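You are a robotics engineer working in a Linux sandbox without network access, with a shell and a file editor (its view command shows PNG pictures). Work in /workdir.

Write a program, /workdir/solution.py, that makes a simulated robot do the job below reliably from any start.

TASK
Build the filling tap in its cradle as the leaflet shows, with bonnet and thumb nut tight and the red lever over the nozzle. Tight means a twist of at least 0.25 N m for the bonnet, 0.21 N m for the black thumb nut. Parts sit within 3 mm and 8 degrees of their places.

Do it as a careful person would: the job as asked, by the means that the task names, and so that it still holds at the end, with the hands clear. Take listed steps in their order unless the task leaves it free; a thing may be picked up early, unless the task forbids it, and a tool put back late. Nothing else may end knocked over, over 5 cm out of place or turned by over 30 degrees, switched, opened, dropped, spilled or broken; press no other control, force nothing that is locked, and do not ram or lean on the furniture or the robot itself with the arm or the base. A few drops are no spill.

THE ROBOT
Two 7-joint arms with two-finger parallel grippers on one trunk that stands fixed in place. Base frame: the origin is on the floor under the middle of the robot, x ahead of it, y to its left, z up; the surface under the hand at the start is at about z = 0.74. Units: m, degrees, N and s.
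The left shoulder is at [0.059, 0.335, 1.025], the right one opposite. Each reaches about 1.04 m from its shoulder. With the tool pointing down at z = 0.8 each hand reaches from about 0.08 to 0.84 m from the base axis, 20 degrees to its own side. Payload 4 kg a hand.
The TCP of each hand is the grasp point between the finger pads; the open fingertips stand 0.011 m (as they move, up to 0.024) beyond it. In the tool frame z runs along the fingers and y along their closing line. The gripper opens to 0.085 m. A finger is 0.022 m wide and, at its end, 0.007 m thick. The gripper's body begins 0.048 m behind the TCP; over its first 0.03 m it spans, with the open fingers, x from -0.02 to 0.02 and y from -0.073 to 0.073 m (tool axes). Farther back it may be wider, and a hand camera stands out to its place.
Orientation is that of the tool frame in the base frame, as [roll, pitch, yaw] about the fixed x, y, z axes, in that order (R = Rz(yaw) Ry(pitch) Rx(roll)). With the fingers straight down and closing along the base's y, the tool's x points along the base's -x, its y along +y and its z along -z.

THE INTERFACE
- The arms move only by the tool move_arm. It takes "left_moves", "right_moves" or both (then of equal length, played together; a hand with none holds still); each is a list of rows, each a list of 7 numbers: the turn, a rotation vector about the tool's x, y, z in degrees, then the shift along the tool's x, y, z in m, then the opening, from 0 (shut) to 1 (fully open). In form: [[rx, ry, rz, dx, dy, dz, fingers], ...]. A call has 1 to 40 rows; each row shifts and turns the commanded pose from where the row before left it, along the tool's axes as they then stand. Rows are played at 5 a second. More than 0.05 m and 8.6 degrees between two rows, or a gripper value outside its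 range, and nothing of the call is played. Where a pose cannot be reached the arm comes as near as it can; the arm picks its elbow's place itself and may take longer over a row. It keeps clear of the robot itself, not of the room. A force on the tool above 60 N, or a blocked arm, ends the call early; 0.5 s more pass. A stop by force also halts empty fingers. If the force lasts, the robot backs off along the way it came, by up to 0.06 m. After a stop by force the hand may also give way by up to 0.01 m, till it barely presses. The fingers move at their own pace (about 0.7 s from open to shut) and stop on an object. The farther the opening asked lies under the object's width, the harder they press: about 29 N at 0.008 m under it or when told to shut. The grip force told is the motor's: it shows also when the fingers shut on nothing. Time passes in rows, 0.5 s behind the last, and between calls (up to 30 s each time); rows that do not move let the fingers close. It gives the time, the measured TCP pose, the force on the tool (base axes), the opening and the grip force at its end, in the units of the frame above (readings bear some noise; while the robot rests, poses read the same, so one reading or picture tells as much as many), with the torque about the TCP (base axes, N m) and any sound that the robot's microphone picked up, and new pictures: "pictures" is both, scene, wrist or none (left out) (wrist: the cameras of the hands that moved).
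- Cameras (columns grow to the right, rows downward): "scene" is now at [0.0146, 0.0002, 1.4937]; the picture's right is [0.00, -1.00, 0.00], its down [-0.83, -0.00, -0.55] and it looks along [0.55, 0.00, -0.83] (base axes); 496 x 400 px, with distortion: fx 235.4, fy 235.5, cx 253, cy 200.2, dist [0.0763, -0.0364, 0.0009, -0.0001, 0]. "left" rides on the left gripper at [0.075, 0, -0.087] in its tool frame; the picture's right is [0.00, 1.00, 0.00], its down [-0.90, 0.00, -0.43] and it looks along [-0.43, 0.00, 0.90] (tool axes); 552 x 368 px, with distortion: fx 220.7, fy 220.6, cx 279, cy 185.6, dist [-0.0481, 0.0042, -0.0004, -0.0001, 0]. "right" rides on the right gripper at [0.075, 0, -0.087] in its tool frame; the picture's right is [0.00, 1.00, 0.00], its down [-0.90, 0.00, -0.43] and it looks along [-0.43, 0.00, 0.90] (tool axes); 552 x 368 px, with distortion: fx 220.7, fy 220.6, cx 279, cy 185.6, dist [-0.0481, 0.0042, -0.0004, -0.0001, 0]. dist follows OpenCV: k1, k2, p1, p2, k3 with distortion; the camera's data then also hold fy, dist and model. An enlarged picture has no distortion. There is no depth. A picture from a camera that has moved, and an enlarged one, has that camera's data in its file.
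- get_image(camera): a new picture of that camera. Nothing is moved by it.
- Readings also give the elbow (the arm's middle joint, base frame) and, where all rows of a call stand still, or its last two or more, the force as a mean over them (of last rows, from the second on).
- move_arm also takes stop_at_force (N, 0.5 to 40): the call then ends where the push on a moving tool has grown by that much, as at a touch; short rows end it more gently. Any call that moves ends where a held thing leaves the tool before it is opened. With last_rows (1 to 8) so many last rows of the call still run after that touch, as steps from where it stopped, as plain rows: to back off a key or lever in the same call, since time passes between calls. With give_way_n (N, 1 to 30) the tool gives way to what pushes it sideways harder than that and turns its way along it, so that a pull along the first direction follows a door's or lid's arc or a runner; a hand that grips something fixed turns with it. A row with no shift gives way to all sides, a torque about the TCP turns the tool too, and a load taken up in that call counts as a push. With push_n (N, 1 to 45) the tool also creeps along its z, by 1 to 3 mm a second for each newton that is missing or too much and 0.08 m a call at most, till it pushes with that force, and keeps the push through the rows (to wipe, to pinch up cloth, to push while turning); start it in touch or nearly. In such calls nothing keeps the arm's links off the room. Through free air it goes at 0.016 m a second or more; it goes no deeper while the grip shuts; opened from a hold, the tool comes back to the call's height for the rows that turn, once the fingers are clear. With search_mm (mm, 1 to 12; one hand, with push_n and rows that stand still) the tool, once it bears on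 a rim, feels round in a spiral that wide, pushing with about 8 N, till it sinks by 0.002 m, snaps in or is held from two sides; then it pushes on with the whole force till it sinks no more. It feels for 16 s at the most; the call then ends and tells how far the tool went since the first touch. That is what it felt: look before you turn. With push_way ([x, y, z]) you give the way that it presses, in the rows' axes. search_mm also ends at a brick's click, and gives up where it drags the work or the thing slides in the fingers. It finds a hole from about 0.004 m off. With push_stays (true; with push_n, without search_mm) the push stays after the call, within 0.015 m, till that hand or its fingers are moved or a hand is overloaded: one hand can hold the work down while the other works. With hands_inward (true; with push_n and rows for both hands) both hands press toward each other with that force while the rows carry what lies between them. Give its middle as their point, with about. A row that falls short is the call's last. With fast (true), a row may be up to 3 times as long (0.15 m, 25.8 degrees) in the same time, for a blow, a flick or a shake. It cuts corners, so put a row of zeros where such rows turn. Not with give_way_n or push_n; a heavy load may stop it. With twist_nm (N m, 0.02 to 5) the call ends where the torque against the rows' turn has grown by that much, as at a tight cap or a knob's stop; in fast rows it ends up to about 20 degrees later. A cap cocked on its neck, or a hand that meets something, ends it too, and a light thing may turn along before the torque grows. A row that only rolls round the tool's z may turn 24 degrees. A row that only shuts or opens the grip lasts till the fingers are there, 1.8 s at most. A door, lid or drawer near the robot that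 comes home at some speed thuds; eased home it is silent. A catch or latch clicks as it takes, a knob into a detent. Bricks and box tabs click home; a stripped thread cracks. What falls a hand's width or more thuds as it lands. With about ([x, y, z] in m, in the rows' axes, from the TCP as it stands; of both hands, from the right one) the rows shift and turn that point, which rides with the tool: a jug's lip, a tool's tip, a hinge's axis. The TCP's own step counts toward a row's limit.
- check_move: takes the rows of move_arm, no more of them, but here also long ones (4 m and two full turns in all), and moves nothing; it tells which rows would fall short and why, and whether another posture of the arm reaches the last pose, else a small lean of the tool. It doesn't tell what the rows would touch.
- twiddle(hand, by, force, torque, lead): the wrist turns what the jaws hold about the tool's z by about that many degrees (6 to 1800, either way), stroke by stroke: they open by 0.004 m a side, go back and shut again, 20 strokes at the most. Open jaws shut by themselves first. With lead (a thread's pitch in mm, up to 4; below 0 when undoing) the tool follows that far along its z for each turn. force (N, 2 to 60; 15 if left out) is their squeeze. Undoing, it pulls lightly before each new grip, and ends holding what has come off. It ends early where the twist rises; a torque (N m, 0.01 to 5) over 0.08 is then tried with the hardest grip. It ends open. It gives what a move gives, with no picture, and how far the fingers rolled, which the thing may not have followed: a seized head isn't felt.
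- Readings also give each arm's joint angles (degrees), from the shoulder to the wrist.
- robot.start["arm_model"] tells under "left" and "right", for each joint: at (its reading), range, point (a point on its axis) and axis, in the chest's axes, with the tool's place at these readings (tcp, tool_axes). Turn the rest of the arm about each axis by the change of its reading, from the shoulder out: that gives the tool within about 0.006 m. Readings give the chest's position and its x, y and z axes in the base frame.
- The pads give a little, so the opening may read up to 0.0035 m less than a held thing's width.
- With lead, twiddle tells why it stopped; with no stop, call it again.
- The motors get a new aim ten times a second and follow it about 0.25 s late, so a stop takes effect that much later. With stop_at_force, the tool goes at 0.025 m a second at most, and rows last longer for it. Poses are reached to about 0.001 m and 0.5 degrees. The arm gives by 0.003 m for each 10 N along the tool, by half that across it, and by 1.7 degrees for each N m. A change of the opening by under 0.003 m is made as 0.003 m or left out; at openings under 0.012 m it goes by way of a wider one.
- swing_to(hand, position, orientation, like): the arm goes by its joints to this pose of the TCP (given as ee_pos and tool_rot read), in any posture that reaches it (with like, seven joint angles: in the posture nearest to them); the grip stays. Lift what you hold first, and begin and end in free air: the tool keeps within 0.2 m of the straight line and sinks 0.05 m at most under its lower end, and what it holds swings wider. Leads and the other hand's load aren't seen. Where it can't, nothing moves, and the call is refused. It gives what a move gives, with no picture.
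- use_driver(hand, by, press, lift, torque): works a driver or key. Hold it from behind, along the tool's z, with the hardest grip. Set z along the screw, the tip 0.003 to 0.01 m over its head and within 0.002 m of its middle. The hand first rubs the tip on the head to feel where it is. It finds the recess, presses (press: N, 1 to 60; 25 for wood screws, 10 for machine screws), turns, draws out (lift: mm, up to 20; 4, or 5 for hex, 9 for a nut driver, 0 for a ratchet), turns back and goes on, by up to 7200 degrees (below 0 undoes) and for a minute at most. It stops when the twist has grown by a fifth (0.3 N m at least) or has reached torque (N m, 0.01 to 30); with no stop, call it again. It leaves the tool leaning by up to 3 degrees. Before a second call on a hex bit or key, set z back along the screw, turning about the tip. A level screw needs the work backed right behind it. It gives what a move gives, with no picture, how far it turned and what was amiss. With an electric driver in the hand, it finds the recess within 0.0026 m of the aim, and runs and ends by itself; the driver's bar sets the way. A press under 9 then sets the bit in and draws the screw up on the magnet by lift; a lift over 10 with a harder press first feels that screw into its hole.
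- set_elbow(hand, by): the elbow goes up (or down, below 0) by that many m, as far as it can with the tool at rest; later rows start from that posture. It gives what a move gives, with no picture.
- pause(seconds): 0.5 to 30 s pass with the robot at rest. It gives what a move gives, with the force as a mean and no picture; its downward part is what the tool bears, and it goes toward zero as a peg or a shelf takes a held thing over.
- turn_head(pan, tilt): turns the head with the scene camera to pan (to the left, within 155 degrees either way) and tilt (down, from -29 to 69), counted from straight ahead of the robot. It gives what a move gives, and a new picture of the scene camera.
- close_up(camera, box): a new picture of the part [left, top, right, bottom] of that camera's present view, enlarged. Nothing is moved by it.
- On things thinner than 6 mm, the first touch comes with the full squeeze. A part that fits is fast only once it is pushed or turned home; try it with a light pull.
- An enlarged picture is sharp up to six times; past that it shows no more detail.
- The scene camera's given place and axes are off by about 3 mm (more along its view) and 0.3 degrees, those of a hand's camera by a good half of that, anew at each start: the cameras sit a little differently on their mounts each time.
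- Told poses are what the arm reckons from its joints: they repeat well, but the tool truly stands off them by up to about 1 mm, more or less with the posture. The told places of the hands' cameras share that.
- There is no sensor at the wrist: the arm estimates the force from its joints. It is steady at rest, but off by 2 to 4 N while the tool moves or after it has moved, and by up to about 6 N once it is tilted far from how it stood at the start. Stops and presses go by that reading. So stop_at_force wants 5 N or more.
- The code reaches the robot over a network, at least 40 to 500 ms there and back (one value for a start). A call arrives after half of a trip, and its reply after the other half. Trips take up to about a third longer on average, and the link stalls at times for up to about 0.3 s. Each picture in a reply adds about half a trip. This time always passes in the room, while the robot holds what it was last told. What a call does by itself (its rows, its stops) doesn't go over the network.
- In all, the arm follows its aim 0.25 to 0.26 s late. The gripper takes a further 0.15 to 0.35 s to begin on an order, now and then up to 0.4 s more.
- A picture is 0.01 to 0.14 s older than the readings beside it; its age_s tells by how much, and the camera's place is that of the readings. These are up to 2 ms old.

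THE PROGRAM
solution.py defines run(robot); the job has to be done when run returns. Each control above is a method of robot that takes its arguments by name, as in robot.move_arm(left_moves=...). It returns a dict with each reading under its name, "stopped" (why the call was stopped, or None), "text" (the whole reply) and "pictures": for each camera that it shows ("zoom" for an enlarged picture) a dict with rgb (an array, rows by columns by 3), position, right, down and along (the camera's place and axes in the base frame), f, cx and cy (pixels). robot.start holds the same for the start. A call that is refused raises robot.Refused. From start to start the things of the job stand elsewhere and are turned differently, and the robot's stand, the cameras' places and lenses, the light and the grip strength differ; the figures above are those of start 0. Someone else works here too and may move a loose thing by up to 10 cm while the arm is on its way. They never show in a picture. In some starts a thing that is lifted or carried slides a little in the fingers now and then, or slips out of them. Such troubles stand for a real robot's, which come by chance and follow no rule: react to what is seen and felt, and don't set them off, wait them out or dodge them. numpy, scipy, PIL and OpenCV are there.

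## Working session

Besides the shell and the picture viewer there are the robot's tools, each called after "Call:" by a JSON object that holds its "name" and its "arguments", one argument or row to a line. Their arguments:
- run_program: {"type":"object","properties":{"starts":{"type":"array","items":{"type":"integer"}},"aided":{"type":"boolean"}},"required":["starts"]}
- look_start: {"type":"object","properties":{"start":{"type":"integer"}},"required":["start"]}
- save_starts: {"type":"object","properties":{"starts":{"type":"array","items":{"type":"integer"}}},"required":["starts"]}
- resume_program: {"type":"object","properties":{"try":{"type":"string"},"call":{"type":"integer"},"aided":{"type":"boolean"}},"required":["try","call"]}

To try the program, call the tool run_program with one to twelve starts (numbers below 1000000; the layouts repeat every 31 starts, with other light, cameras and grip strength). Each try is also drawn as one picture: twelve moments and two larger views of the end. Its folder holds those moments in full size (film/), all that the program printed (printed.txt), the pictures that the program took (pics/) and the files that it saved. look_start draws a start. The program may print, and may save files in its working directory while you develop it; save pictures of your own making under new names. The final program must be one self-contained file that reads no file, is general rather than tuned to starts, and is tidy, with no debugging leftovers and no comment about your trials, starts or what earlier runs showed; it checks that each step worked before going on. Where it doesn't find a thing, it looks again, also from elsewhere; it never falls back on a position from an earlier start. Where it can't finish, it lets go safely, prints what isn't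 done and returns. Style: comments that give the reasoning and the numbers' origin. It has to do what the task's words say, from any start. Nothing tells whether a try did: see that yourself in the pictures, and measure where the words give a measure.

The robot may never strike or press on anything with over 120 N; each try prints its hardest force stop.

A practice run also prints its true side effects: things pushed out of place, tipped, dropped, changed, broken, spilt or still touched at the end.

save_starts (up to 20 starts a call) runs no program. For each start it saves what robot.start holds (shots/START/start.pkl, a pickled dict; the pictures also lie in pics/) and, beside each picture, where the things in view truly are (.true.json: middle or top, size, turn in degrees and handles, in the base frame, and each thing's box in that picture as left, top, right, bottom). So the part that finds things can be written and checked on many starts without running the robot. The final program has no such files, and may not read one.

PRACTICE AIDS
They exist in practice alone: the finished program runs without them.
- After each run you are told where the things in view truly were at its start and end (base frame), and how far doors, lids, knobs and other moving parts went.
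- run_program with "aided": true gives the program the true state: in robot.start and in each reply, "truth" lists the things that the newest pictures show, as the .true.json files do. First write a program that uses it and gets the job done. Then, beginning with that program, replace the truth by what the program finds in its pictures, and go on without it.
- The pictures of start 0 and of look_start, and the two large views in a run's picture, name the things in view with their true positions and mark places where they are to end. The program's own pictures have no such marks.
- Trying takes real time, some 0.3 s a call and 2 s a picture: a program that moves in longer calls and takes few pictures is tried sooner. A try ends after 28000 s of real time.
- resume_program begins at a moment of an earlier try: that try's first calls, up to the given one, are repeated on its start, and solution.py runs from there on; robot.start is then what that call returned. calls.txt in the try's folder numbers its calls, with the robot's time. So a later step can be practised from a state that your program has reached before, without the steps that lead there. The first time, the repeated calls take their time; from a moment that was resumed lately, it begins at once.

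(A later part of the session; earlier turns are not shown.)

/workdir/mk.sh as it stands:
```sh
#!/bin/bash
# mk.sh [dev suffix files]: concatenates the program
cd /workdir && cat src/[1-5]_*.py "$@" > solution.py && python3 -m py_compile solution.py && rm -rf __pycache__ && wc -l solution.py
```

```bash
cd /workdir && cat src/3_parts.py; cat dev/spy.py; cat dev/lg.sh
```

```text
# ---------------------------------------------------------------------------- the parts

DOWN = pose(roll=180)       # a hand with the fingers straight down and its camera on the +x side
PAD = 11.                   # half the width of a finger
LEANS = np.array([0, 3, 6, 10, 14, 18, 22, 26, -3, -6, -10, -14, -18, -22, -26])
STEEP = np.r_[25:70:5, -65:-20:5]       # leans that leave room for a quarter turn to the other side


def fingertip(gap):
    """How far the fingertips stand beyond the TCP. They swing on links 57 mm long, which gives
    the told 11 mm when open and 24 mm when shut."""
    return np.sqrt(57.05 ** 2 - (gap / 2 - 5) ** 2) - 32.8


def grips(point, width, spins, leans=LEANS):
    """Poses of a hand whose fingertips come down to a point and no lower, for every spin about the
    vertical and every lean about the closing line. The more they lean, the nearer their low corner
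    is to the point, so that the pads still cover a flat part."""
    spin, lean = grid(spins, leans).T
    aside = np.clip(.3 * lean, -10, 10)
    rise = (PAD - abs(aside)) * abs(np.sin(np.radians(lean)))
    return (pose(point[0], point[1], point[2] + rise, spin) @ DOWN
            @ pose(pitch=lean) @ pose(aside, 0, -fingertip(width)))


def ring(outside, bore, height, colour, chamfer=0.):
    edges = [circle(radius, z) for radius in (outside, bore + chamfer) for z in (0, height)]
    if chamfer:
        edges += [circle(bore, chamfer), circle(bore, height - chamfer)]
    return Shape(edges, [barrel(outside, 0, height)], [tube(outside, 0, height, bore)],
                 colour, [circle((outside + bore) / 2, .8 * height)])


def seat_shape():
    """It stands on its rim, with its axis along x and its middle at the origin."""
    upright = pose(pitch=90)
    tread = barrel(16, -1.8, 1.8)
    return Shape([circle(radius, z, upright) for radius in (15.3, 9.8) for z in (-2.55, 2.55)],
                 [np.c_[carry(upright, tread[:, :3]), carry(upright, tread[:, 3:])]],
                 [placed(tube(15.4, -2.55, 2.55, 9.8), upright)], "blue", [circle(13, 0, upright)])


def ball_shape():
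    """The stem's ball, with its middle as the origin. It is bored and flattened along x."""
    face = sphere(17.1)
    return Shape([circle(9.6, side, pose(pitch=90)) for side in (-13.6, 13.6)], [face[abs(face[:, 0]) < 13.6]],
                 [lambda points: np.maximum(norm(points, axis=-1) - 17.1, abs(points[..., 0]) - 13.6),
                  tube(6.05, 0, 60), tube(4.1, 0, 79.8)])


BALL = ball_shape()


def stem_shape():
    """Under the ball is a spigot; over it are the shaft, a square 8 mm across and the thread."""
    square = ([rectangle((-4, 4), (-4, 4), z, 1) for z in (60, 66.6)]
              + [stroke((x, y, 60), (x, y, 66.6), step=1) for x in (-4, 4) for y in (-4, 4)])
    return Shape([BALL.edges, circle(6.05, 60), circle(3, 80.8)] + square,
                 [BALL.faces, barrel(4.8, -20.2, -17), barrel(6.05, 16, 60), barrel(4.1, 68, 79.8)],
                 [BALL.solid, tube(4.8, -20.2, 0), block((-4, 4), (-4, 4), (60, 66.6))],
                 "steel", [circle(7, 3), stroke((0, 0, 60), (0, 0, 80), step=3)])


def bonnet_shape():
    """A round flange under a hexagon whose flats face along x."""
    corners = carry(pose(yaw=np.arange(30, 400, 60)), np.array([[25.45, 0, 0]]))[:, 0]
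    walls = [block((10.55, 22.05), (-12.7, 12.7), (0, 25), yaw) for yaw in range(0, 360, 60)]
    return Shape([circle(30.05, 7.2), circle(10.55, 25), circle(6.45, 17),
                  stroke(*corners + [0, 0, 7.2]), stroke(*corners + [0, 0, 25])],
                 [], walls + [tube(30, 0, 7.2, 6.45), tube(20, 0, 17, 6.45)], "steel", [circle(17, 25)])


def lever_shape():
    """The square hole is at the origin and the red sleeve along +x."""
    return Shape([rectangle((-11.9, 12), (-11, 11), 8), rectangle((-4.3, 4.3), (-4.3, 4.3), 8, 1),
                  rectangle((40.3, 121), (-8.1, 8.1), 8.5, 4),
                  stroke((12, 8, 6), (40, 8, 6)), stroke((12, -8, 6), (40, -8, 6))],
                 [], [block((-12, 12), (-11, 11), (0, 7.9)), block((12, 121), (-8, 8), (0, 5.9))],
                 "red", [stroke((45, 0, 8), (118, 0, 8), step=4)])


class Stance:
    """A way for a part to rest on a floor at z = 0, and the grips that take it from there."""

    def __init__(self, width, hold, rest=np.eye(4), period=0, spins=(0,), leans=LEANS, drop=0.):
        self.width = width      # the fingers' gap when they hold it
        self.rest = rest        # its pose
        self.period = period    # the turn about the vertical after which it looks the same, 0 if round
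        self.play = 12 if period else 0     # how far a fit may turn it from a first guess
        self.drop = drop        # how high it is let go when it is stood up again, for the fingers' sake
        # In the part's own frame: the hand's poses, with the fingertips down to the hold, and the
        # turns that make no difference to it.
        self.grips = inv(rest) @ grips(hold, width, spins, leans)
        self.turns = inv(rest) @ pose(yaw=np.arange(0, 360, period or 15)) @ rest

    def headings(self, shape):
        """Its poses for a search: half a step moves no edge by more than about 4 mm."""
        step = min(np.degrees(8 / norm(carry(self.rest, shape.points)[:, :2], axis=1).max()), 22.5)
        return pose(yaw=span(0, self.period, step)[:-1] if self.period else [0]) @ self.rest


def on_its_side(width, height):
    """A ring that lies on its round face. Turned upright, it hangs over the pads' other corner."""
    return Stance(width, (0, 0, 2), pose(-height / 2, 0, width / 2, pitch=90), 180, leans=STEEP, drop=12)


@dataclass(eq=False)
class Part:
    """A part and how it is handled. Its frame has z up as it stands in the finished tap."""
    name: str
    shape: Shape
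    home: np.ndarray        # its place in the finished tap, in the casting's frame
    upright: Stance
    fallen: Stance = None
    drop: float = 0.        # how far above its home it is let go
    rolls: tuple = (0,)     # turns about its x that make no difference
    straddle: float = 14.   # the gap at which the fingertips can press on its top
    lean: float = 4.        # how far it may lean in the tap before the rest is on
    rack: tuple = (np.inf, np.inf)      # where the board has a raised rest for it
    lead: float = 0.        # its thread's pitch
    tight: float = 0.       # the twist that it needs, in N m
    pace: float = 0.        # how far it is turned in a row
    where: np.ndarray = None    # its pose as last seen; None while it is lost or in a hand
    last: np.ndarray = None     # the point where it was last known to be
    built: bool = False

    def __post_init__(self):
        self.stance = self.upright
        self.foot = self.upright.rest[2, 3]
        self.top = self.shape.points[:, 2].max()
        self.ways = (self.upright.turns[:, None] @ pose(roll=self.rolls)).reshape(-1, 4, 4)     # to put it in

    def points(self, where):
        return carry(where, self.shape.points)

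    def lose(self):
        self.last, self.where = self.where[:3, 3], None


def make_parts():
    """The parts in the leaflet's order."""
    nut = Shape([circle(14.25, z) for z in (0, 13)] + [circle(4.3, z) for z in (0, 13)], [],
                [tube(14.2, 0, 13, 4.3)], "black", [circle(9, 13)])
    return [
        # A seat is let go with the fingertips just over the rim; a third of it is in its slot by then.
        *[Part("blue seat ring", seat_shape(), pose(side * 16.55, 0, 27),
               Stance(5.2, (0, 0, 21), pose(z=16), 180, (90,)),
               Stance(32, (0, 0, .3), pose(z=2.55, pitch=90), leans=STEEP, drop=7),
               drop=26.3, rolls=range(-24, 25, 6), straddle=0, lean=20) for side in (-1, 1)],
        # Held by its square, the stem lines up with the pads, and so its bore with the pipe.
        # Fallen, it lies on its ball and its end.
        Part("ball stem", stem_shape(), pose(z=25.2), Stance(8, (0, 0, 82.2), pose(z=20.2), 180, (0, 90)),
             Stance(12.1, (41, 0, 1), pose(z=17.1, pitch=99.3) @ pose(yaw=90), 360, (0, 180), STEEP),
             straddle=0),
        # The soft gasket only stays round when it is held by its wall, and only stays in the fingers
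        # when they reach past it. The inner finger's links meet the stem's end 24 mm before it is down.
        Part("red gasket", ring(30.05, 24.05, 4, "red"), pose(z=46.5),
             Stance(8.4, (0, 26, -2.5), spins=(0, 180), drop=3), drop=24, straddle=40, rack=(-189.5, 75)),
        # Its twist grows by 0.1 N m a degree once it is down, so it is turned slowly.
        Part("bonnet", bonnet_shape(), pose(z=50.3), Stance(44.1, (0, 0, 13), period=60, spins=(30,)),
             drop=5.7, straddle=26, lead=2, tight=.25, pace=5),
        Part("yellow packing", ring(9.85, 6.6, 10, "yellow", .8), pose(z=67.3),
             Stance(19.7, (0, 0, 3)), on_its_side(19.7, 10), drop=6),
        Part("brown collar", ring(12.75, 6.55, 7, "brown", .8), pose(z=77),
             Stance(25.5, (0, 0, 1.2)), on_its_side(25.5, 7), drop=.5),
        # It goes on 2 degrees off the nozzle's line, away from the stop pin, which it would only just
        # clear. Its own weight tips it by 9 degrees, and the washer with it, till the nut is down.
        Part("red lever", lever_shape(), pose(z=85.2, yaw=2), Stance(22, (0, 0, 1.2), period=360, spins=(0, 180)),
             lean=12, rack=(102.5, -100)),
        Part("washer", ring(10.85, 4.45, 3, "steel"), pose(z=92.7), Stance(21.7, (0, 0, .3)),
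             drop=4, lean=14, rack=(40.5, -100)),
        Part("black thumb nut", nut, pose(z=95.5), Stance(30, (0, 0, 3)), on_its_side(30, 13),
             drop=8.2, lean=8, lead=1.25, tight=.21, pace=10)]


RIM = 57.4          # the height of the bowl's rim
STEM_TOP = 106.     # the height of the stem's end, once it is in
BOARD = ((-254.5, 285.5), (-150, 130))
TABLE, RACK = -10., 8.      # the heights of the table and of the rests on the board
SLOTS = ((-209.5, -94.5), (-154.5, -94.5))      # the seats' racks
RESTS = block((25, 230), (-115, -85), (0, RACK))      # where those of the washer and the lever stand


def casting_shape():
    """The bowl's rim gives the casting's place; the two hexagons on its pipe and the outer walls
    of the two slots for the seats give its heading."""
    edges = [circle(34.65, RIM), circle(31.95, RIM)]
    for side in (-1, 1):
        section = [(-17.2, 37.1), (0, 47), (17.2, 37.1)]
        edges += [stroke((side * 38, y, z), (side * 60, y, z)) for y, z in section]
        edges += [stroke(*[(side * x, y, z) for y, z in section]) for x in (38, 60)]
        edges += [stroke((side * 19.9, -16, 46), (side * 19.9, 16, 46))]
    return Shape(edges, [], [tube(34.6, 0, RIM, 32)])


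CASTING = casting_shape()
SLOT = Shape([rectangle((-3.1, 3.1), (-16.2, 16.2), 10.5), rectangle((-7.8, 7.8), (-20, 20), 10.5)],
             [], [block((-7.8, 7.8), (-20, 20), (0, 10))])
BOARD_EDGE = Shape([rectangle(*BOARD, 0, step=6)], [], [block(*BOARD, (TABLE, -1))])


def ground(points):
    return np.minimum(block(*BOARD, (TABLE, 0))(points), points[..., 2] - TABLE)


def walls(points):
    """The room's corner, on the left and at the back."""
    return np.minimum(points[..., 0] + 620, 385 - points[..., 1])


def leaflet(points):
    """It leans back from just behind the board."""
    x, y, z = np.moveaxis(points, -1, 0)
    return np.maximum((152 + .45 * z - y) / 1.1, abs(x - 40) - 220)


# What stands fixed, in the site's frame.
BOWL = bounded(union([tube(34.6, 0, RIM, 30.5), tube(31, 0, 46, 26)]
                     + [block((side * 20, side * 27), (-17, 17), (0, 46)) for side in (-1, 1)]), (0, 0), 35)
FIXTURES = [
    bounded(union([block((side * 33, end), (-14, 14), (0, 41)) for side, end in ((-1, -83), (1, 116))]     # pipe
                  + [block((side * 33, side * 60), (-17, 17), (0, 37)) for side in (-1, 1)]               # hexagons
                  + [block((side * 37, side * 59), (-28, 28), (0, 32)) for side in (-1, 1)]), (16, 0), 101),  # cradle
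    bounded(tube(3, 0, 92.7, at=(54, -12.3)), (54, -12.3), 3),                                 # stop pin
    bounded(union([block((-197 + side * 14, -197 + side * 17.5), (-36, 6), (0, 32)) for side in (-1, 1)]
                  + [block((-214, -180), (-15 + side * 17, -15 + side * 21), (0, 32)) for side in (-1, 1)]),
            (-197, -15), 28),                                                                  # stem's holder
    bounded(union([placed(SLOT.solid, pose(*slot)) for slot in SLOTS]), (-182, -94), 45),      # seats' racks
    bounded(union([block((-225, -154), (y - 2.5, y + 2.5), (0, RACK - .5)) for y in (56, 94)]),
            (-189.5, 75), 45),                                                                 # gasket's rails
    leaflet, walls]


import pickle, time, traceback, os
from PIL import Image, ImageDraw
np.set_printoptions(precision=2,suppress=True,linewidth=220)
class D: pass
D.f=None;D.truth={};D.calls=0;D.clock=0;D.job=None;D.depth=0;D.looks=[];D.n=0;D.t0=time.time();D.last=None;D.states={};D.tag=''
STATE=None;STOP=None;ENTRY=None
def log(*a):
    if D.f is None: D.f=open('dev_log.txt','w')
    print('%4d %6.1f %5.0f'%(D.calls,D.clock,time.time()-D.t0),' '*D.depth,*a,file=D.f,flush=True)
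def six(w):
    if w is None: return None
    e=Rotation.from_matrix(w[:3,:3]).as_euler('ZYX',degrees=True);return np.r_[w[:3,3],e]
def rel(w): return None if w is None else six(w if D.job.site is None else inv(D.job.site)@w)
class Spy:
    def __init__(s,r): s.r=r;s.note(r.start)
    def note(s,rep):
        D.clock=rep.get('clock',D.clock);k=0;D.last=rep
        for t in rep.get('truth',[]) or []:
            n=t['name']
            if n=='seat ring': n+=str(k);k+=1
            D.truth[n]=dict(t,at=D.calls)
    def __getattr__(s,n):
        a=getattr(s.r,n)
        if not callable(a) or n=='Refused': return a
        def f(**k):
            rep=a(**k);D.calls+=1;s.note(rep)
            t=rep['text'];extra=t.split('clock')[0].strip()[:260].replace('\n',' ')
            snd=[l for l in t.split('\n') if 'sound' in l.lower() or 'heard' in l.lower()]
            if n!='close_up':
                side=k.get('hand') or ('left' if 'left_moves' in k else 'right');A=[x for x in D.job.arms if x.side==side][0]
                ro,pi,ya=rep[side+'_tool_rot'];P=pose(*1000*np.array(rep[side+'_ee_pos']),ya,pi,ro)
                if D.job.casting is not None: P=inv(D.job.casting)@pose(*A.error)@P
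                log('.',n,side[0],len(k.get(side+'_moves',[])),{x:k[x] for x in k if x in('stop_at_force','push_n','twist_nm','search_mm','by','torque')},
                    'tcp',P[:3,3],'h %.1f lean %.1f'%(yaw_of(P),180-tilt_of(P)),'gap %.1f'%(1000*rep[side+'_finger_gap']),'F',np.array(rep[side+'_force']),'Mz %.2f'%rep[side+'_moment'][2],
                    'J',np.array(rep[side+'_joint angles']).round().astype(int),'STOP '+str(rep['stopped'])[:110].replace('stopped in ','').replace('the force on the tool','F').replace('the commanded pose is now the measured one','') if rep['stopped'] else '',extra if not rep['stopped'] else '',*snd)
            return rep
        return f
def truths(*names):
    c=D.truth.get('valve casting')
    if not c: return
    C=pose(*1000*np.array(c['centre'][:2]),750,c['yaw'])@pose(x=-16.5)
    for n,t in D.truth.items():
        if 'yaw' in t and t['at']>=D.calls-3 and any(x in n for x in names):
            log('  TRUE',n,(inv(C)@[*1000*np.array(t['centre']),1])[:3],'yaw',wrap(t['yaw']-c['yaw']),'tilt',t['tilt'],'z',1000*np.array(t['foot_top_z'])-750,'cast',c['yaw'])
def snapshot(j):
    return dict(site=j.site,err=j.scene_error,active=j.active and j.active.side,casting=j.casting,parts=[(p.where,p.built,p.stance is p.fallen) for p in j.parts],
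        arms=[dict(error=a.error,camera_error=a.camera_error,held=a.held,opening=a.opening,load=a.load and j.parts.index(a.load),pose=a.pose,gap=a.gap) for a in j.arms],
        lens=j.lens and {k:v for k,v in j.lens.items() if k!='rgb'})
def restore(j,s):
    j.site=s['site'];j.scene_error=s['err'];j.lens=dict(s['lens'],rgb=np.zeros((400,496,3)))
    j.active={a.side:a for a in j.arms}.get(s['active'])
    j.casting=s['casting']
    for p,(w,b,f) in zip(j.parts,s['parts']): p.where,p.built,p.stance=w,b,p.fallen if f else p.upright
    for a,d in zip(j.arms,s['arms']):
        a.pose=a.aim=pose(*d['error'])@a.pose;a.error,a.camera_error,a.held,a.opening=d['error'],d['camera_error'],d['held'],d['opening'];a.load=None if d['load'] is None else j.parts[d['load']]
def shape_name(sh):
    for p in D.job.parts:
        if p.shape is sh: return p.name
    return {id(CASTING):'CASTING',id(BALL):'BALL',id(SLOT):'SLOT',id(BOARD_EDGE):'BOARD'}.get(id(sh),'other')
def overlay(v,sh,w,txt):
    im=Image.fromarray(v.rgb.astype(np.uint8));d=ImageDraw.Draw(im);e=v.outline(sh,w)
    if len(e):
        for p,s in zip(v.pixels(carry(w,e[:,:3])),v.agreement(e,w[None],1.5)[0]): d.ellipse([p[0]-.7,p[1]-.7,p[0]+.7,p[1]+.7],fill=(0,255,255) if s>.3 else (255,0,255))
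    d.text((3,15),txt,fill=(255,255,0));return im
_fit=fit
def fit(views,shape,guess,spread,frame=None):
    w,s=_fit(views,shape,guess,spread,frame)
    if D.tag!='search':
        D.n+=1;n=shape_name(shape);log('fit#%d'%D.n,n,'%.2f'%s,rel(w),'spread',spread,'pics',[v.index for v in views])
        for k,v in enumerate(views): overlay(v,shape,w,'%s %s %.2f'%(D.tag,n,s)).save('f%03d_%d_%s.jpg'%(D.n,k,D.tag),quality=80)
    return w,s
_init=View.__init__
def init(self,picture,*a,**k):
    _init(self,picture,*a,**k);self.index=len(D.looks)
    D.looks.append(dict(pic=dict(picture,rgb=cv2.imencode('.png',picture['rgb'])[1]),state=snapshot(D.job),tag=D.tag,call=D.calls,truth=D.last.get('truth')))
View.__init__=init
def trace(cls,name):
    fn=cls.__dict__.get(name)
    if fn is None: return
    static=isinstance(fn,staticmethod);fn=fn.__func__ if static else fn
    def show(x):
        if isinstance(x,Part): return x.name
        if isinstance(x,Arm): return x.side
        if isinstance(x,np.ndarray): return str(rel(x)) if x.shape==(4,4) else '%s'%(x if x.size<7 else x.shape,)
        if isinstance(x,(list,tuple)): return '['+', '.join(show(y) for y in x[:5])+']'
        return '%.2f'%x if isinstance(x,float) else str(x)[:30]
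    def g(*a,**k):
        args=a if static else a[1:]
        if name in('fit_part','screw','insert','set_lever','settle'):
            D.states[D.calls]=(name,show(args),snapshot(D.job));pickle.dump(D.states,open('states.pkl','wb'))
            if STOP and name=='fit_part' and D.job.parts.index(args[0])>=STOP: raise SystemExit
        lost=[p for p in D.job.loose() if p.where is None];t0=time.process_time()
        if name not in('plan','search','survey'): log('>',name,show([x for x in args if not callable(x) and not isinstance(x,Place)]))
        D.depth+=1;old,D.tag=D.tag,name
        try: r=fn(*a,**k)
        except Trouble as e: D.depth-=1;D.tag=old;log('TROUBLE',name,e);raise
        D.depth-=1;D.tag=old
        if r is not None and name!='fetch': log('<',name,six(r) if name=='look_at_tap' else show([r[0],r[1][:2],time.process_time()-t0] if name=='plan' else r))
        if name=='search' and lost: log('  found %.0fs'%(time.process_time()-t0),*['%s %s%s;'%(p.name.split()[-1],None if p.where is None else rel(p.where)[:4].round().astype(int),' FALLEN'*(p.stance is p.fallen)) for p in lost])
        if name=='calibrate': log('  casting',six(D.job.casting),'camera',args[0].camera_error,'error',args[0].error,'scene',D.job.scene_error)
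        if name=='check_hold': log('  held',six(args[0].held))
        if name in('look_at_tap','inspect','check_hold'):
            p=args[0].load if name=='check_hold' else args[0];truths(p.name.split()[-1] if 'seat' not in p.name else 'seat',*(['ball'] if name=='look_at_tap' else []),*(['red lever'] if p.lead else []))
        return r
    setattr(cls,name,staticmethod(g) if static else g)
for n in 'find_board calibrate search survey inspect fetch bring check_hold insert look_at_tap screw line_up fit_part plan set_lever press set_aside put_down make_room settle'.split(): trace(Job,n)
_jinit=Job.__init__
def jinit(self,robot):
    D.job=self;_jinit(self,robot)
Job.__init__=jinit
_run=run
def run(robot):
    R=Spy(robot)
    try:
        if STATE is None: _run(R)
        else:
            import base64
            st,mounts,call=pickle.loads(base64.b64decode(STATE));D.calls=call
            rep=robot.start
            if 'arm_model' not in rep: rep['arm_model']=mounts['model']
            rep.setdefault('pictures',{})
            for s in('left','right'): rep['pictures'][s]=dict(mounts[s]['lens'],rgb=np.zeros((368,552,3)))
            j=Job(R)
            for a in j.arms: a.mount=mounts[a.side]['mount']
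            restore(j,st);ENTRY(j)
    except SystemExit: pass
    except Exception:
        log(traceback.format_exc());print(traceback.format_exc()[-500:])
    j=D.job
    mounts={a.side:dict(mount=a.mount,lens={k:v for k,v in a.lens.items() if k!='rgb'}) for a in j.arms};mounts['model']=robot.start.get('arm_model')
    D.states[D.calls]=('end','',snapshot(j));D.states['mounts']=mounts;pickle.dump(D.states,open('states.pkl','wb'))
    pickle.dump(D.looks,open('looks.pkl','wb'));log('END');print('calls',D.calls,'sim',D.clock,'real %.0f'%(time.time()-D.t0),'built',sum(p.built for p in j.parts))
#!/bin/bash
# lg.sh run_dir from_call to_call [width]
awk -v a=$2 -v b=$3 '$1+0>=a && $1+0<=b && $2 ~ /^[0-9.]+$/' /workdir/runs/$1/dev_log.txt | sed -E "s/^ *([0-9]+) +[0-9.]+ +[0-9]+ +/\1 /; s/ +/ /g; s/\. move_arm //; s/\{\} //; s/\{'stop_at_force': 10.0\}/feel/; s/ spread \([^)]*\)//; s/ pics \[[^]]*\]//; s/ J \[[^]]*\]//; s/\((left|right) hand\): //; s/\[ /[/g; s/ \]/]/g" | cut -c1-${4:-170}
```

```bash
cd /workdir && ./mk.sh dev/spy.py && nproc && free -g && ls runs | tail -5
```

```text
1597 solution.py
2
               total        used        free      shared  buff/cache   available
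Mem:               3           0           3           0           0           3
Swap:              0           0           0
027_start37
027_start38
027_start40
029_start31
029_start49
```

Call:
{"name": "run_program", "arguments": {
  "starts": [32,46,39,38,37],
  "aided": true
}}

```text
start 32: the program ran to its end; ended at 1153 s after 506 calls; force stops 0; side effects: none; picture: runs/030_start32/film.png
truly, at the start (base frame, m): seat ring middle [0.617, 0.325, 0.766], turned -90.0 degrees; seat ring middle [0.617, 0.27, 0.766], turned -90.0 degrees; ball stem middle [0.561, 0.451, 0.752], turned -1.0 degrees; bonnet gasket middle [0.786, 0.305, 0.76], turned -90.0 degrees; stem packing middle [0.714, 0.36, 0.755], turned 146.0 degrees; gland collar middle [0.67, 0.362, 0.753], turned 76.0 degrees; lever washer middle [0.611, 0.075, 0.759], turned -90.0 degrees; red lever middle [0.611, -0.043, 0.762], turned -90.0 degrees; bonnet middle [0.826, 0.104, 0.762], turned 9.0 degrees; black thumb nut middle [0.812, -0.055, 0.756], turned -7.0 degrees; valve casting middle [0.711, 0.099, 0.796], turned -90.0 degrees; green work board middle [0.701, 0.1, 0.761], turned -90.0 degrees
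truly, at the end (base frame, m): seat ring middle [0.712, 0.132, 0.777], turned -90.0 degrees; seat ring middle [0.71, 0.098, 0.777], turned -90.0 degrees; ball stem middle [0.711, 0.115, 0.805], turned -90.0 degrees; bonnet gasket middle [0.786, 0.305, 0.76], turned -90.0 degrees; stem packing middle [0.582, 0.192, 0.755], turned 30.0 degrees; gland collar middle [0.67, 0.362, 0.753], turned 76.0 degrees; lever washer middle [0.68, -0.049, 0.751], turned -105.0 degrees; red lever middle [0.611, -0.043, 0.762], turned -90.0 degrees; bonnet middle [0.719, -0.13, 0.762], turned 15.0 degrees; black thumb nut middle [0.812, -0.055, 0.756], turned -7.0 degrees; blue water sample middle [0.497, -0.645, 0.754], turned -178.0 degrees; brown sample box left front ear middle [0.409, -0.732, 0.741], turned to -0.0 degrees (shut 90.0, open 0.0)
truly, parts that move: brown sample box left front ear turns from 90 (shut) to 0 (open) degrees: -0 at the start, -0 to -0 on the way, -0 at the end
solution.py:1564: UserWarning: Gimbal lock detected. Setting third angle to zero since it is not possible to uniquely determine all angles.
  if name=='search' and lost: log('  found %.0fs'%(time.process_time()-t0),*['%s %s%s;'%(p.name.split()[-1],None if p.where is None else rel(p.where)[:4].round().astype(int),' FALLEN'*(p.stance is p.fallen)) for p in lost])
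solution.py:1534: UserWarning: Gimbal lock detected. Setting third angle to zero since it is not possible to uniquely determine all angles.
  D.n+=1;n=shape_name(shape);log('fit#%d'%D.n,n,'%.2f'%s,rel(w),'spread',spread,'pics',[v.index for v in views])
The red gasket: no hand can get at it.
The red gasket: no hand can get at it.
The red gasket: no hand can get at it.
The red gasket: it slipped out of the fingers.
The red gasket: no hand can get at it.
The red gasket: it slipped out of the fingers.
The tap is not finished: the red gasket is not as it should be. Parts that are not in it: red gasket, bonnet, yellow packing, brown collar, red lever, washer, black thumb nut.
calls 506 sim 1153.3 real 1583 built 3

start 46: the program ran to its end; ended at 1351 s after 640 calls; force stops 0; side effects: none; picture: runs/030_start46/film.png
truly, at the start (base frame, m): seat ring middle [0.567, 0.125, 0.766], turned -90.0 degrees; seat ring middle [0.567, 0.07, 0.766], turned -90.0 degrees; ball stem middle [0.549, 0.168, 0.8], turned -149.0 degrees; bonnet gasket middle [0.736, 0.105, 0.76], turned -90.0 degrees; stem packing middle [0.618, 0.028, 0.755], turned 81.0 degrees; gland collar middle [0.561, -0.065, 0.753], turned -90.0 degrees; lever washer middle [0.561, -0.125, 0.759], turned -90.0 degrees; red lever middle [0.561, -0.243, 0.762], turned -90.0 degrees; bonnet middle [0.756, -0.071, 0.762], turned 177.0 degrees; black thumb nut middle [0.648, -0.241, 0.756], turned -173.0 degrees; valve casting middle [0.661, -0.101, 0.796], turned -90.0 degrees; green work board middle [0.651, -0.1, 0.761], turned -90.0 degrees
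truly, at the end (base frame, m): seat ring middle [0.662, -0.067, 0.777], turned -91.0 degrees; seat ring middle [0.662, -0.101, 0.777], turned -90.0 degrees; ball stem middle [0.661, -0.085, 0.806], turned -96.0 degrees; bonnet gasket middle [0.661, -0.084, 0.798], turned -61.0 degrees; stem packing middle [0.662, -0.085, 0.822], turned 124.0 degrees; gland collar middle [0.662, -0.085, 0.83], turned -83.0 degrees; lever washer middle [0.763, -0.022, 0.751], turned 31.0 degrees; red lever middle [0.663, -0.141, 0.838], turned -89.0 degrees; bonnet middle [0.661, -0.085, 0.812], turned -158.0 degrees; black thumb nut middle [0.662, -0.086, 0.849], turned 40.0 degrees
The blue seat ring: it slipped out of the fingers.
The red gasket: the left arm stopped in row 2 (left hand): the held thing left the tool; the commanded pose is now the measured one.
The red gasket: the left arm stopped in row 3 (left hand): the held thing left the tool; the commanded pose is now the measured one.
The bonnet: the fingers closed to 50 mm, not to 44 mm.
The black thumb nut: it turns on and on without getting tight.
The black thumb nut: it turns on and on without getting tight.
The tap is built.
calls 640 sim 1350.8 real 2969 built 10

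start 39: the program ran to its end; ended at 1145 s after 527 calls; force stops 0; side effects: none; picture: runs/030_start39/film.png
truly, at the start (base frame, m): seat ring middle [0.517, 0.175, 0.766], turned -90.0 degrees; seat ring middle [0.517, 0.12, 0.766], turned -90.0 degrees; ball stem middle [0.531, 0.068, 0.8], turned 134.0 degrees; bonnet gasket middle [0.686, 0.155, 0.76], turned -90.0 degrees; stem packing middle [0.554, 0.147, 0.755], turned 74.0 degrees; gland collar middle [0.468, -0.065, 0.753], turned -113.0 degrees; lever washer middle [0.511, -0.075, 0.759], turned -90.0 degrees; red lever middle [0.511, -0.193, 0.762], turned -90.0 degrees; bonnet middle [0.722, -0.115, 0.762], turned 166.0 degrees; black thumb nut middle [0.65, -0.197, 0.756], turned -139.0 degrees; valve casting middle [0.611, -0.051, 0.796], turned -90.0 degrees; green work board middle [0.601, -0.05, 0.761], turned -90.0 degrees
truly, at the end (base frame, m): seat ring middle [0.612, -0.053, 0.777], turned -91.0 degrees; seat ring middle [0.611, -0.018, 0.777], turned -91.0 degrees; ball stem middle [0.611, -0.036, 0.806], turned 83.0 degrees; bonnet gasket middle [0.612, -0.036, 0.798], turned -120.0 degrees; stem packing middle [0.612, -0.036, 0.822], turned 120.0 degrees; gland collar middle [0.612, -0.036, 0.83], turned -89.0 degrees; lever washer middle [0.612, -0.037, 0.844], turned -107.0 degrees; red lever middle [0.612, -0.092, 0.838], turned -89.0 degrees; bonnet middle [0.611, -0.036, 0.812], turned -97.0 degrees; black thumb nut middle [0.611, -0.037, 0.852], turned -174.0 degrees
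The bonnet: the fingers closed to 51 mm, not to 44 mm.
The black thumb nut: it turns on and on without getting tight.
The tap is built.
calls 527 sim 1144.7 real 2645 built 10

start 38: the program ran to its end; ended at 1064 s after 482 calls; force stops 0; side effects: none; picture: runs/030_start38/film.png
truly, at the start (base frame, m): seat ring middle [0.617, 0.175, 0.766], turned -90.0 degrees; seat ring middle [0.617, 0.12, 0.766], turned -90.0 degrees; ball stem middle [0.616, -0.003, 0.8], turned -21.0 degrees; bonnet gasket middle [0.786, 0.155, 0.76], turned -90.0 degrees; stem packing middle [0.77, 0.211, 0.755], turned -25.0 degrees; gland collar middle [0.563, -0.028, 0.753], turned 132.0 degrees; lever washer middle [0.611, -0.075, 0.759], turned -90.0 degrees; red lever middle [0.611, -0.193, 0.762], turned -90.0 degrees; bonnet middle [0.733, -0.211, 0.762], turned 15.0 degrees; black thumb nut middle [0.821, -0.137, 0.756], turned -118.0 degrees; valve casting middle [0.711, -0.051, 0.796], turned -90.0 degrees; green work board middle [0.701, -0.05, 0.761], turned -90.0 degrees
truly, at the end (base frame, m): seat ring middle [0.712, -0.054, 0.777], turned -89.0 degrees; seat ring middle [0.711, -0.02, 0.777], turned -89.0 degrees; ball stem middle [0.711, -0.038, 0.806], turned -95.0 degrees; bonnet gasket middle [0.712, -0.037, 0.798], turned -87.0 degrees; stem packing middle [0.711, -0.038, 0.822], turned -106.0 degrees; gland collar middle [0.711, -0.038, 0.83], turned 124.0 degrees; lever washer middle [0.711, -0.038, 0.844], turned -140.0 degrees; red lever middle [0.713, -0.093, 0.838], turned -89.0 degrees; bonnet middle [0.711, -0.037, 0.812], turned 21.0 degrees; black thumb nut middle [0.711, -0.039, 0.852], turned -103.0 degrees
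The bonnet: the fingers closed to 50 mm, not to 44 mm.
The black thumb nut: it turns on and on without getting tight.
The tap is built.
calls 482 sim 1063.6 real 2229 built 10

start 37: the program ran to its end; ended at 1020 s after 434 calls; force stops 0; side effects: none; picture: runs/030_start37/film.png
truly, at the start (base frame, m): seat ring middle [0.567, 0.275, 0.766], turned -90.0 degrees; seat ring middle [0.567, 0.22, 0.766], turned -90.0 degrees; ball stem middle [0.646, 0.265, 0.8], turned -90.0 degrees; bonnet gasket middle [0.736, 0.255, 0.76], turned -90.0 degrees; stem packing middle [0.515, -0.04, 0.755], turned -60.0 degrees; gland collar middle [0.597, 0.062, 0.753], turned -70.0 degrees; lever washer middle [0.561, 0.025, 0.759], turned -90.0 degrees; red lever middle [0.561, -0.093, 0.762], turned -90.0 degrees; bonnet middle [0.759, -0.029, 0.762], turned 74.0 degrees; black thumb nut middle [0.741, -0.135, 0.756], turned -128.0 degrees; valve casting middle [0.661, 0.049, 0.796], turned -90.0 degrees
truly, at the end (base frame, m): seat ring middle [0.661, 0.082, 0.777], turned -90.0 degrees; seat ring middle [0.66, 0.048, 0.777], turned -92.0 degrees; ball stem middle [0.661, 0.064, 0.806], turned -97.0 degrees; bonnet gasket middle [0.662, 0.065, 0.798], turned -109.0 degrees; stem packing middle [0.661, 0.064, 0.822], turned -76.0 degrees; gland collar middle [0.661, 0.064, 0.83], turned 66.0 degrees; lever washer middle [0.661, 0.064, 0.844], turned -125.0 degrees; red lever middle [0.662, 0.009, 0.838], turned -89.0 degrees; bonnet middle [0.661, 0.065, 0.812], turned 85.0 degrees; black thumb nut middle [0.661, 0.063, 0.852], turned -179.0 degrees; blue water sample middle [0.446, -0.695, 0.754], turned -178.0 degrees
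The tap is built.
calls 434 sim 1019.6 real 2090 built 10
```

```bash
cd /workdir && for r in 030_start32 030_start46 030_start39 030_start38 030_start37; do echo == $r; grep -E "> fit_part|TROUBLE|> screw|> set_lever|> set_aside" runs/$r/dev_log.txt | sed -E 's/ +/ /g' | cut -c1-130; done
```

```text
== 030_start32
 46 211.6 442 > fit_part [blue seat ring]
 67 267.1 503 > fit_part [blue seat ring]
 88 303.7 555 > fit_part [ball stem]
 88 303.7 555 > set_aside [ball stem]
 128 397.0 677 > fit_part [red gasket]
 133 407.9 691 TROUBLE fetch it lies under something else
 133 407.9 691 > set_aside [red gasket]
 133 407.9 692 TROUBLE fetch it lies under something else
 133 407.9 692 TROUBLE set_aside it lies under something else
 133 407.9 692 > set_aside [brown collar]
 133 407.9 692 TROUBLE fetch it lies under something else
 133 407.9 692 TROUBLE set_aside it lies under something else
 133 407.9 692 > set_aside [yellow packing]
 149 444.6 732 TROUBLE fetch it lies under something else
 149 444.6 732 > set_aside [red gasket]
 149 444.6 732 TROUBLE fetch it lies under something else
 149 444.6 732 TROUBLE set_aside it lies under something else
 149 444.6 732 > set_aside [brown collar]
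 149 444.6 732 TROUBLE fetch it lies under something else
 149 444.6 732 TROUBLE set_aside it lies under something else
 149 444.6 732 > set_aside [bonnet]
 166 481.7 780 TROUBLE fetch it lies under something else
 166 481.7 780 > set_aside [red gasket]
 166 481.7 780 TROUBLE fetch it lies under something else
 166 481.7 780 TROUBLE set_aside it lies under something else
 166 481.7 780 > set_aside [brown collar]
 166 481.7 780 TROUBLE fetch it lies under something else
 166 481.7 780 TROUBLE set_aside it lies under something else
 166 481.7 780 > set_aside [yellow packing]
 183 515.7 817 TROUBLE fetch it lies under something else
 183 515.7 817 > set_aside [red gasket]
 183 515.7 817 TROUBLE fetch it lies under something else
 183 515.7 817 TROUBLE set_aside it lies under something else
 183 515.7 817 > set_aside [brown collar]
 183 515.7 817 TROUBLE fetch it lies under something else
 183 515.7 817 TROUBLE set_aside it lies under something else
 183 515.7 817 > set_aside [yellow packing]
 200 549.4 856 TROUBLE fit_part no hand can get at it
 200 549.4 856 > fit_part [red gasket]
 200 549.4 856 TROUBLE fetch it lies under something else
 200 549.4 856 > set_aside [red gasket]
 200 549.4 856 TROUBLE fetch it lies under something else
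 200 549.4 856 TROUBLE set_aside it lies under something else
 200 549.4 856 > set_aside [brown collar]
 200 549.4 856 TROUBLE fetch it lies under something else
 200 549.4 856 TROUBLE set_aside it lies under something else
 200 549.4 856 > set_aside [yellow packing]
 217 583.3 896 TROUBLE fetch it lies under something else
 217 583.3 896 > set_aside [red gasket]
 217 583.3 896 TROUBLE fetch it lies under something else
 217 583.3 896 TROUBLE set_aside it lies under something else
 217 583.3 896 > set_aside [brown collar]
 217 583.3 896 TROUBLE fetch it lies under something else
 217 583.3 896 TROUBLE set_aside it lies under something else
 217 583.3 896 > set_aside [yellow packing]
 234 617.1 936 TROUBLE fetch it lies under something else
 234 617.1 936 > set_aside [red gasket]
 234 617.1 937 TROUBLE fetch it lies under something else
 234 617.1 937 TROUBLE set_aside it lies under something else
 234 617.1 937 > set_aside [brown collar]
 234 617.1 937 TROUBLE fetch it lies under something else
 234 617.1 937 TROUBLE set_aside it lies under something else
 234 617.1 937 > set_aside [yellow packing]
 251 650.5 976 TROUBLE fetch it lies under something else
 251 650.5 976 > set_aside [red gasket]
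 251 650.5 976 TROUBLE fetch it lies under something else
 251 650.5 976 TROUBLE set_aside it lies under something else
 251 650.5 976 > set_aside [brown collar]
 251 650.5 976 TROUBLE fetch it lies under something else
 251 650.5 976 TROUBLE set_aside it lies under something else
 251 650.5 976 > set_aside [yellow packing]
 268 684.3 1015 TROUBLE fit_part no hand can get at it
 268 684.3 1015 > fit_part [red gasket]
 268 684.3 1015 TROUBLE fetch it lies under something else
 268 684.3 1015 > set_aside [red gasket]
 268 684.3 1015 TROUBLE fetch it lies under something else
 268 684.3 1015 TROUBLE set_aside it lies under something else
 268 684.3 1015 > set_aside [brown collar]
 268 684.3 1015 TROUBLE fetch it lies under something else
 268 684.3 1015 TROUBLE set_aside it lies under something else
 268 684.3 1015 > set_aside [yellow packing]
 285 717.7 1054 TROUBLE fetch it lies under something else
 285 717.7 1054 > set_aside [red gasket]
 285 717.7 1054 TROUBLE fetch it lies under something else
 285 717.7 1054 TROUBLE set_aside it lies under something else
 285 717.7 1054 > set_aside [brown collar]
 285 717.7 1054 TROUBLE fetch it lies under something else
 285 717.7 1054 TROUBLE set_aside it lies under something else
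 285 717.7 1054 > set_aside [yellow packing]
 302 750.8 1091 TROUBLE fetch it lies under something else
 302 750.8 1091 > set_aside [red gasket]
 302 750.8 1091 TROUBLE fetch it lies under something else
 302 750.8 1091 TROUBLE set_aside it lies under something else
 302 750.8 1091 > set_aside [brown collar]
 302 750.8 1091 TROUBLE fetch it lies under something else
 302 750.8 1091 TROUBLE set_aside it lies under something else
 302 750.8 1091 > set_aside [yellow packing]
 319 784.0 1131 TROUBLE fetch it lies under something else
 319 784.0 1131 > set_aside [red gasket]
 319 784.0 1131 TROUBLE fetch it lies under something else
 319 784.0 1131 TROUBLE set_aside it lies under something else
 319 784.0 1131 > set_aside [brown collar]
 319 784.0 1131 TROUBLE fetch it lies under something else
 319 784.0 1131 TROUBLE set_aside it lies under something else
 319 784.0 1131 > set_aside [yellow packing]
 336 817.5 1171 TROUBLE fit_part no hand can get at it
 336 817.5 1171 > fit_part [red gasket]
 336 817.5 1171 TROUBLE fetch it lies under something else
 336 817.5 1171 > set_aside [red gasket]
 336 817.5 1171 TROUBLE fetch it lies under something else
 336 817.5 1171 TROUBLE set_aside it lies under something else
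 336 817.5 1171 > set_aside [brown collar]
 336 817.5 1171 TROUBLE fetch it lies under something else
 336 817.5 1171 TROUBLE set_aside it lies under something else
 336 817.5 1171 > set_aside [yellow packing]
 353 850.7 1212 TROUBLE fetch it lies under something else
 353 850.7 1212 > set_aside [red gasket]
 353 850.7 1212 TROUBLE fetch it lies under something else
 353 850.7 1212 TROUBLE set_aside it lies under something else
 353 850.7 1212 > set_aside [brown collar]
 353 850.7 1212 TROUBLE fetch it lies under something else
 353 850.7 1212 TROUBLE set_aside it lies under something else
 353 850.7 1212 > set_aside [yellow packing]
 367 876.4 1238 TROUBLE bring it slipped out of the fingers
 367 876.4 1238 TROUBLE set_aside it slipped out of the fingers
 367 876.4 1238 TROUBLE make_room it slipped out of the fingers
 367 876.4 1238 TROUBLE fit_part it slipped out of the fingers
 368 877.9 1239 > fit_part [red gasket]
 368 877.9 1239 TROUBLE fetch it lies under something else
 368 877.9 1239 > set_aside [red gasket]
 368 877.9 1239 TROUBLE fetch it lies under something else
 368 877.9 1239 TROUBLE set_aside it lies under something else
 368 877.9 1239 > set_aside [brown collar]
 368 877.9 1239 TROUBLE fetch it lies under something else
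 368 877.9 1239 TROUBLE set_aside it lies under something else
 368 877.9 1239 > set_aside [washer]
 386 916.2 1296 TROUBLE fetch it lies under something else
 386 916.2 1296 > set_aside [red gasket]
 386 916.2 1296 TROUBLE fetch it lies under something else
 386 916.2 1296 TROUBLE set_aside it lies under something else
 386 916.2 1296 > set_aside [brown collar]
 386 916.2 1297 TROUBLE fetch it lies under something else
 386 916.2 1297 TROUBLE set_aside it lies under something else
 386 916.2 1297 > set_aside [yellow packing]
 404 953.3 1341 TROUBLE fetch it lies under something else
 404 953.3 1341 > set_aside [red gasket]
 404 953.3 1342 TROUBLE fetch it lies under something else
 404 953.3 1342 TROUBLE set_aside it lies under something else
 404 953.3 1342 > set_aside [brown collar]
 404 953.3 1342 TROUBLE fetch it lies under something else
 404 953.3 1342 TROUBLE set_aside it lies under something else
 404 953.3 1342 > set_aside [yellow packing]
 421 987.3 1385 TROUBLE fetch it lies under something else
 421 987.3 1385 > set_aside [red gasket]
 421 987.3 1385 TROUBLE fetch it lies under something else
 421 987.3 1385 TROUBLE set_aside it lies under something else
 421 987.3 1385 > set_aside [brown collar]
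 421 987.3 1385 TROUBLE fetch it lies under something else
 421 987.3 1385 TROUBLE set_aside it lies under something else
 421 987.3 1385 > set_aside [yellow packing]
 438 1020.8 1428 TROUBLE fit_part no hand can get at it
 438 1020.8 1428 > fit_part [red gasket]
 438 1020.8 1428 TROUBLE fetch it lies under something else
 438 1020.8 1428 > set_aside [red gasket]
 438 1020.8 1428 TROUBLE fetch it lies under something else
 438 1020.8 1428 TROUBLE set_aside it lies under something else
 438 1020.8 1428 > set_aside [brown collar]
 438 1020.8 1429 TROUBLE fetch it lies under something else
 438 1020.8 1429 TROUBLE set_aside it lies under something else
 438 1020.8 1429 > set_aside [yellow packing]
 455 1054.8 1470 TROUBLE fetch it lies under something else
 455 1054.8 1470 > set_aside [red gasket]
 455 1054.8 1470 TROUBLE fetch it lies under something else
 455 1054.8 1470 TROUBLE set_aside it lies under something else
 455 1054.8 1470 > set_aside [brown collar]
 455 1054.8 1471 TROUBLE fetch it lies under something else
 455 1054.8 1471 TROUBLE set_aside it lies under something else
 455 1054.8 1471 > set_aside [yellow packing]
 472 1088.3 1513 TROUBLE fetch it lies under something else
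 472 1088.3 1513 > set_aside [red gasket]
 472 1088.3 1513 TROUBLE fetch it lies under something else
 472 1088.3 1513 TROUBLE set_aside it lies under something else
 472 1088.3 1513 > set_aside [brown collar]
 472 1088.3 1513 TROUBLE fetch it lies under something else
 472 1088.3 1513 TROUBLE set_aside it lies under something else
 472 1088.3 1513 > set_aside [yellow packing]
 489 1121.8 1552 TROUBLE fetch it lies under something else
 489 1121.8 1552 > set_aside [red gasket]
 489 1121.8 1552 TROUBLE fetch it lies under something else
 489 1121.8 1552 TROUBLE set_aside it lies under something else
 489 1121.8 1552 > set_aside [brown collar]
 489 1121.8 1552 TROUBLE fetch it lies under something else
 489 1121.8 1552 TROUBLE set_aside it lies under something else
 489 1121.8 1552 > set_aside [yellow packing]
 503 1147.6 1579 TROUBLE bring it slipped out of the fingers
 503 1147.6 1579 TROUBLE set_aside it slipped out of the fingers
 503 1147.6 1579 TROUBLE make_room it slipped out of the fingers
 503 1147.6 1579 TROUBLE fit_part it slipped out of the fingers
== 030_start46
 30 73.6 223 > fit_part [blue seat ring]
 40 142.7 300 TROUBLE bring it slipped out of the fingers
 40 142.7 300 TROUBLE insert it slipped out of the fingers
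 40 142.7 300 TROUBLE fit_part it slipped out of the fingers
 41 144.1 301 > fit_part [blue seat ring]
 66 195.1 371 > fit_part [blue seat ring]
 88 237.2 428 > fit_part [ball stem]
 110 275.8 488 > fit_part [red gasket]
 137 330.9 570 TROUBLE look_at_tap the left arm stopped in row 2 (left hand): the held thing left the tool; the commanded pose is 
 137 330.9 570 TROUBLE settle the left arm stopped in row 2 (left hand): the held thing left the tool; the commanded pose is now t
 137 330.9 570 TROUBLE fit_part the left arm stopped in row 2 (left hand): the held thing left the tool; the commanded pose is now
 137 330.9 570 > fit_part [red gasket]
 147 349.0 595 TROUBLE look_at_tap the left arm stopped in row 3 (left hand): the held thing left the tool; the commanded pose is 
 147 349.0 595 TROUBLE settle the left arm stopped in row 3 (left hand): the held thing left the tool; the commanded pose is now t
 147 349.0 595 TROUBLE fit_part the left arm stopped in row 3 (left hand): the held thing left the tool; the commanded pose is now
 147 349.0 595 > fit_part [red gasket]
 152 355.5 601 > fit_part [bonnet]
 174 398.4 655 > screw [bonnet]
 186 447.5 752 TROUBLE screw the fingers closed to 50 mm, not to 44 mm
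 186 447.5 752 TROUBLE fit_part the fingers closed to 50 mm, not to 44 mm
 186 447.5 752 > fit_part [bonnet]
 191 453.9 759 > screw [bonnet]
 221 557.7 995 > fit_part [yellow packing]
 242 592.4 1038 > fit_part [brown collar]
 263 625.0 1080 > fit_part [red lever]
 289 666.4 1135 > fit_part [washer]
 319 719.7 1279 > fit_part [black thumb nut]
 340 750.8 1324 > screw [black thumb nut]
 473 1019.3 2056 TROUBLE screw it turns on and on without getting tight
 473 1019.3 2056 TROUBLE fit_part it turns on and on without getting tight
 473 1019.3 2056 > fit_part [black thumb nut]
 478 1025.2 2062 > screw [black thumb nut]
 611 1301.0 2893 TROUBLE screw it turns on and on without getting tight
 611 1301.0 2893 TROUBLE fit_part it turns on and on without getting tight
 611 1301.0 2894 > fit_part [black thumb nut]
 616 1307.3 2900 > screw [black thumb nut]
 630 1331.8 2949 > set_lever []
== 030_start39
 30 71.1 217 > fit_part [blue seat ring]
 30 71.1 217 TROUBLE plan no hand can get at it
 30 71.1 217 TROUBLE fetch no hand can get at it
 30 71.1 217 > set_aside [yellow packing]
 53 149.9 308 TROUBLE plan no hand can get at it
 53 149.9 308 TROUBLE fetch no hand can get at it
 53 149.9 308 > set_aside [ball stem]
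 99 235.4 461 > fit_part [blue seat ring]
 120 274.3 516 > fit_part [ball stem]
 141 313.9 571 > fit_part [red gasket]
 172 373.1 660 > fit_part [bonnet]
 194 416.5 720 > screw [bonnet]
 206 465.6 845 TROUBLE screw the fingers closed to 51 mm, not to 44 mm
 206 465.6 845 TROUBLE fit_part the fingers closed to 51 mm, not to 44 mm
 206 465.6 845 > fit_part [bonnet]
 211 471.9 852 > screw [bonnet]
 241 578.4 1166 > fit_part [yellow packing]
 265 617.6 1247 > fit_part [brown collar]
 286 652.8 1294 > fit_part [red lever]
 312 693.7 1356 > fit_part [washer]
 333 723.9 1401 > fit_part [black thumb nut]
 357 763.3 1471 > screw [black thumb nut]
 490 1062.7 2427 TROUBLE screw it turns on and on without getting tight
 490 1062.7 2427 TROUBLE fit_part it turns on and on without getting tight
 490 1062.7 2427 > fit_part [black thumb nut]
 495 1068.4 2432 > screw [black thumb nut]
 517 1125.6 2623 > set_lever []
== 030_start38
 30 74.0 222 > fit_part [blue seat ring]
 51 140.0 301 > fit_part [blue seat ring]
 72 175.8 362 > fit_part [ball stem]
 98 230.2 449 > fit_part [red gasket]
 129 297.6 548 > fit_part [bonnet]
 151 343.1 607 > screw [bonnet]
 167 412.8 762 TROUBLE screw the fingers closed to 50 mm, not to 44 mm
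 167 412.8 762 TROUBLE fit_part the fingers closed to 50 mm, not to 44 mm
 167 412.8 762 > fit_part [bonnet]
 172 419.2 769 > screw [bonnet]
 198 504.0 970 > fit_part [yellow packing]
 220 546.8 1022 > fit_part [brown collar]
 243 587.5 1073 > fit_part [red lever]
 270 630.9 1135 > fit_part [washer]
 291 661.2 1182 > fit_part [black thumb nut]
 312 692.6 1230 > screw [black thumb nut]
 445 979.8 2036 TROUBLE screw it turns on and on without getting tight
 445 979.8 2036 TROUBLE fit_part it turns on and on without getting tight
 445 979.8 2036 > fit_part [black thumb nut]
 450 985.6 2042 > screw [black thumb nut]
 472 1043.0 2207 > set_lever []
== 030_start37
 30 75.9 222 > fit_part [blue seat ring]
 51 146.0 304 > fit_part [blue seat ring]
 73 184.6 362 > fit_part [ball stem]
 94 227.3 430 > fit_part [red gasket]
 124 284.9 523 > fit_part [bonnet]
 147 335.6 583 > screw [bonnet]
 201 504.9 951 > fit_part [yellow packing]
 222 541.7 997 > fit_part [brown collar]
 243 585.3 1050 > fit_part [red lever]
 269 629.3 1105 > fit_part [washer]
 290 664.5 1156 > fit_part [black thumb nut]
 314 711.7 1209 > screw [black thumb nut]
 424 1000.2 2067 > set_lever []
```

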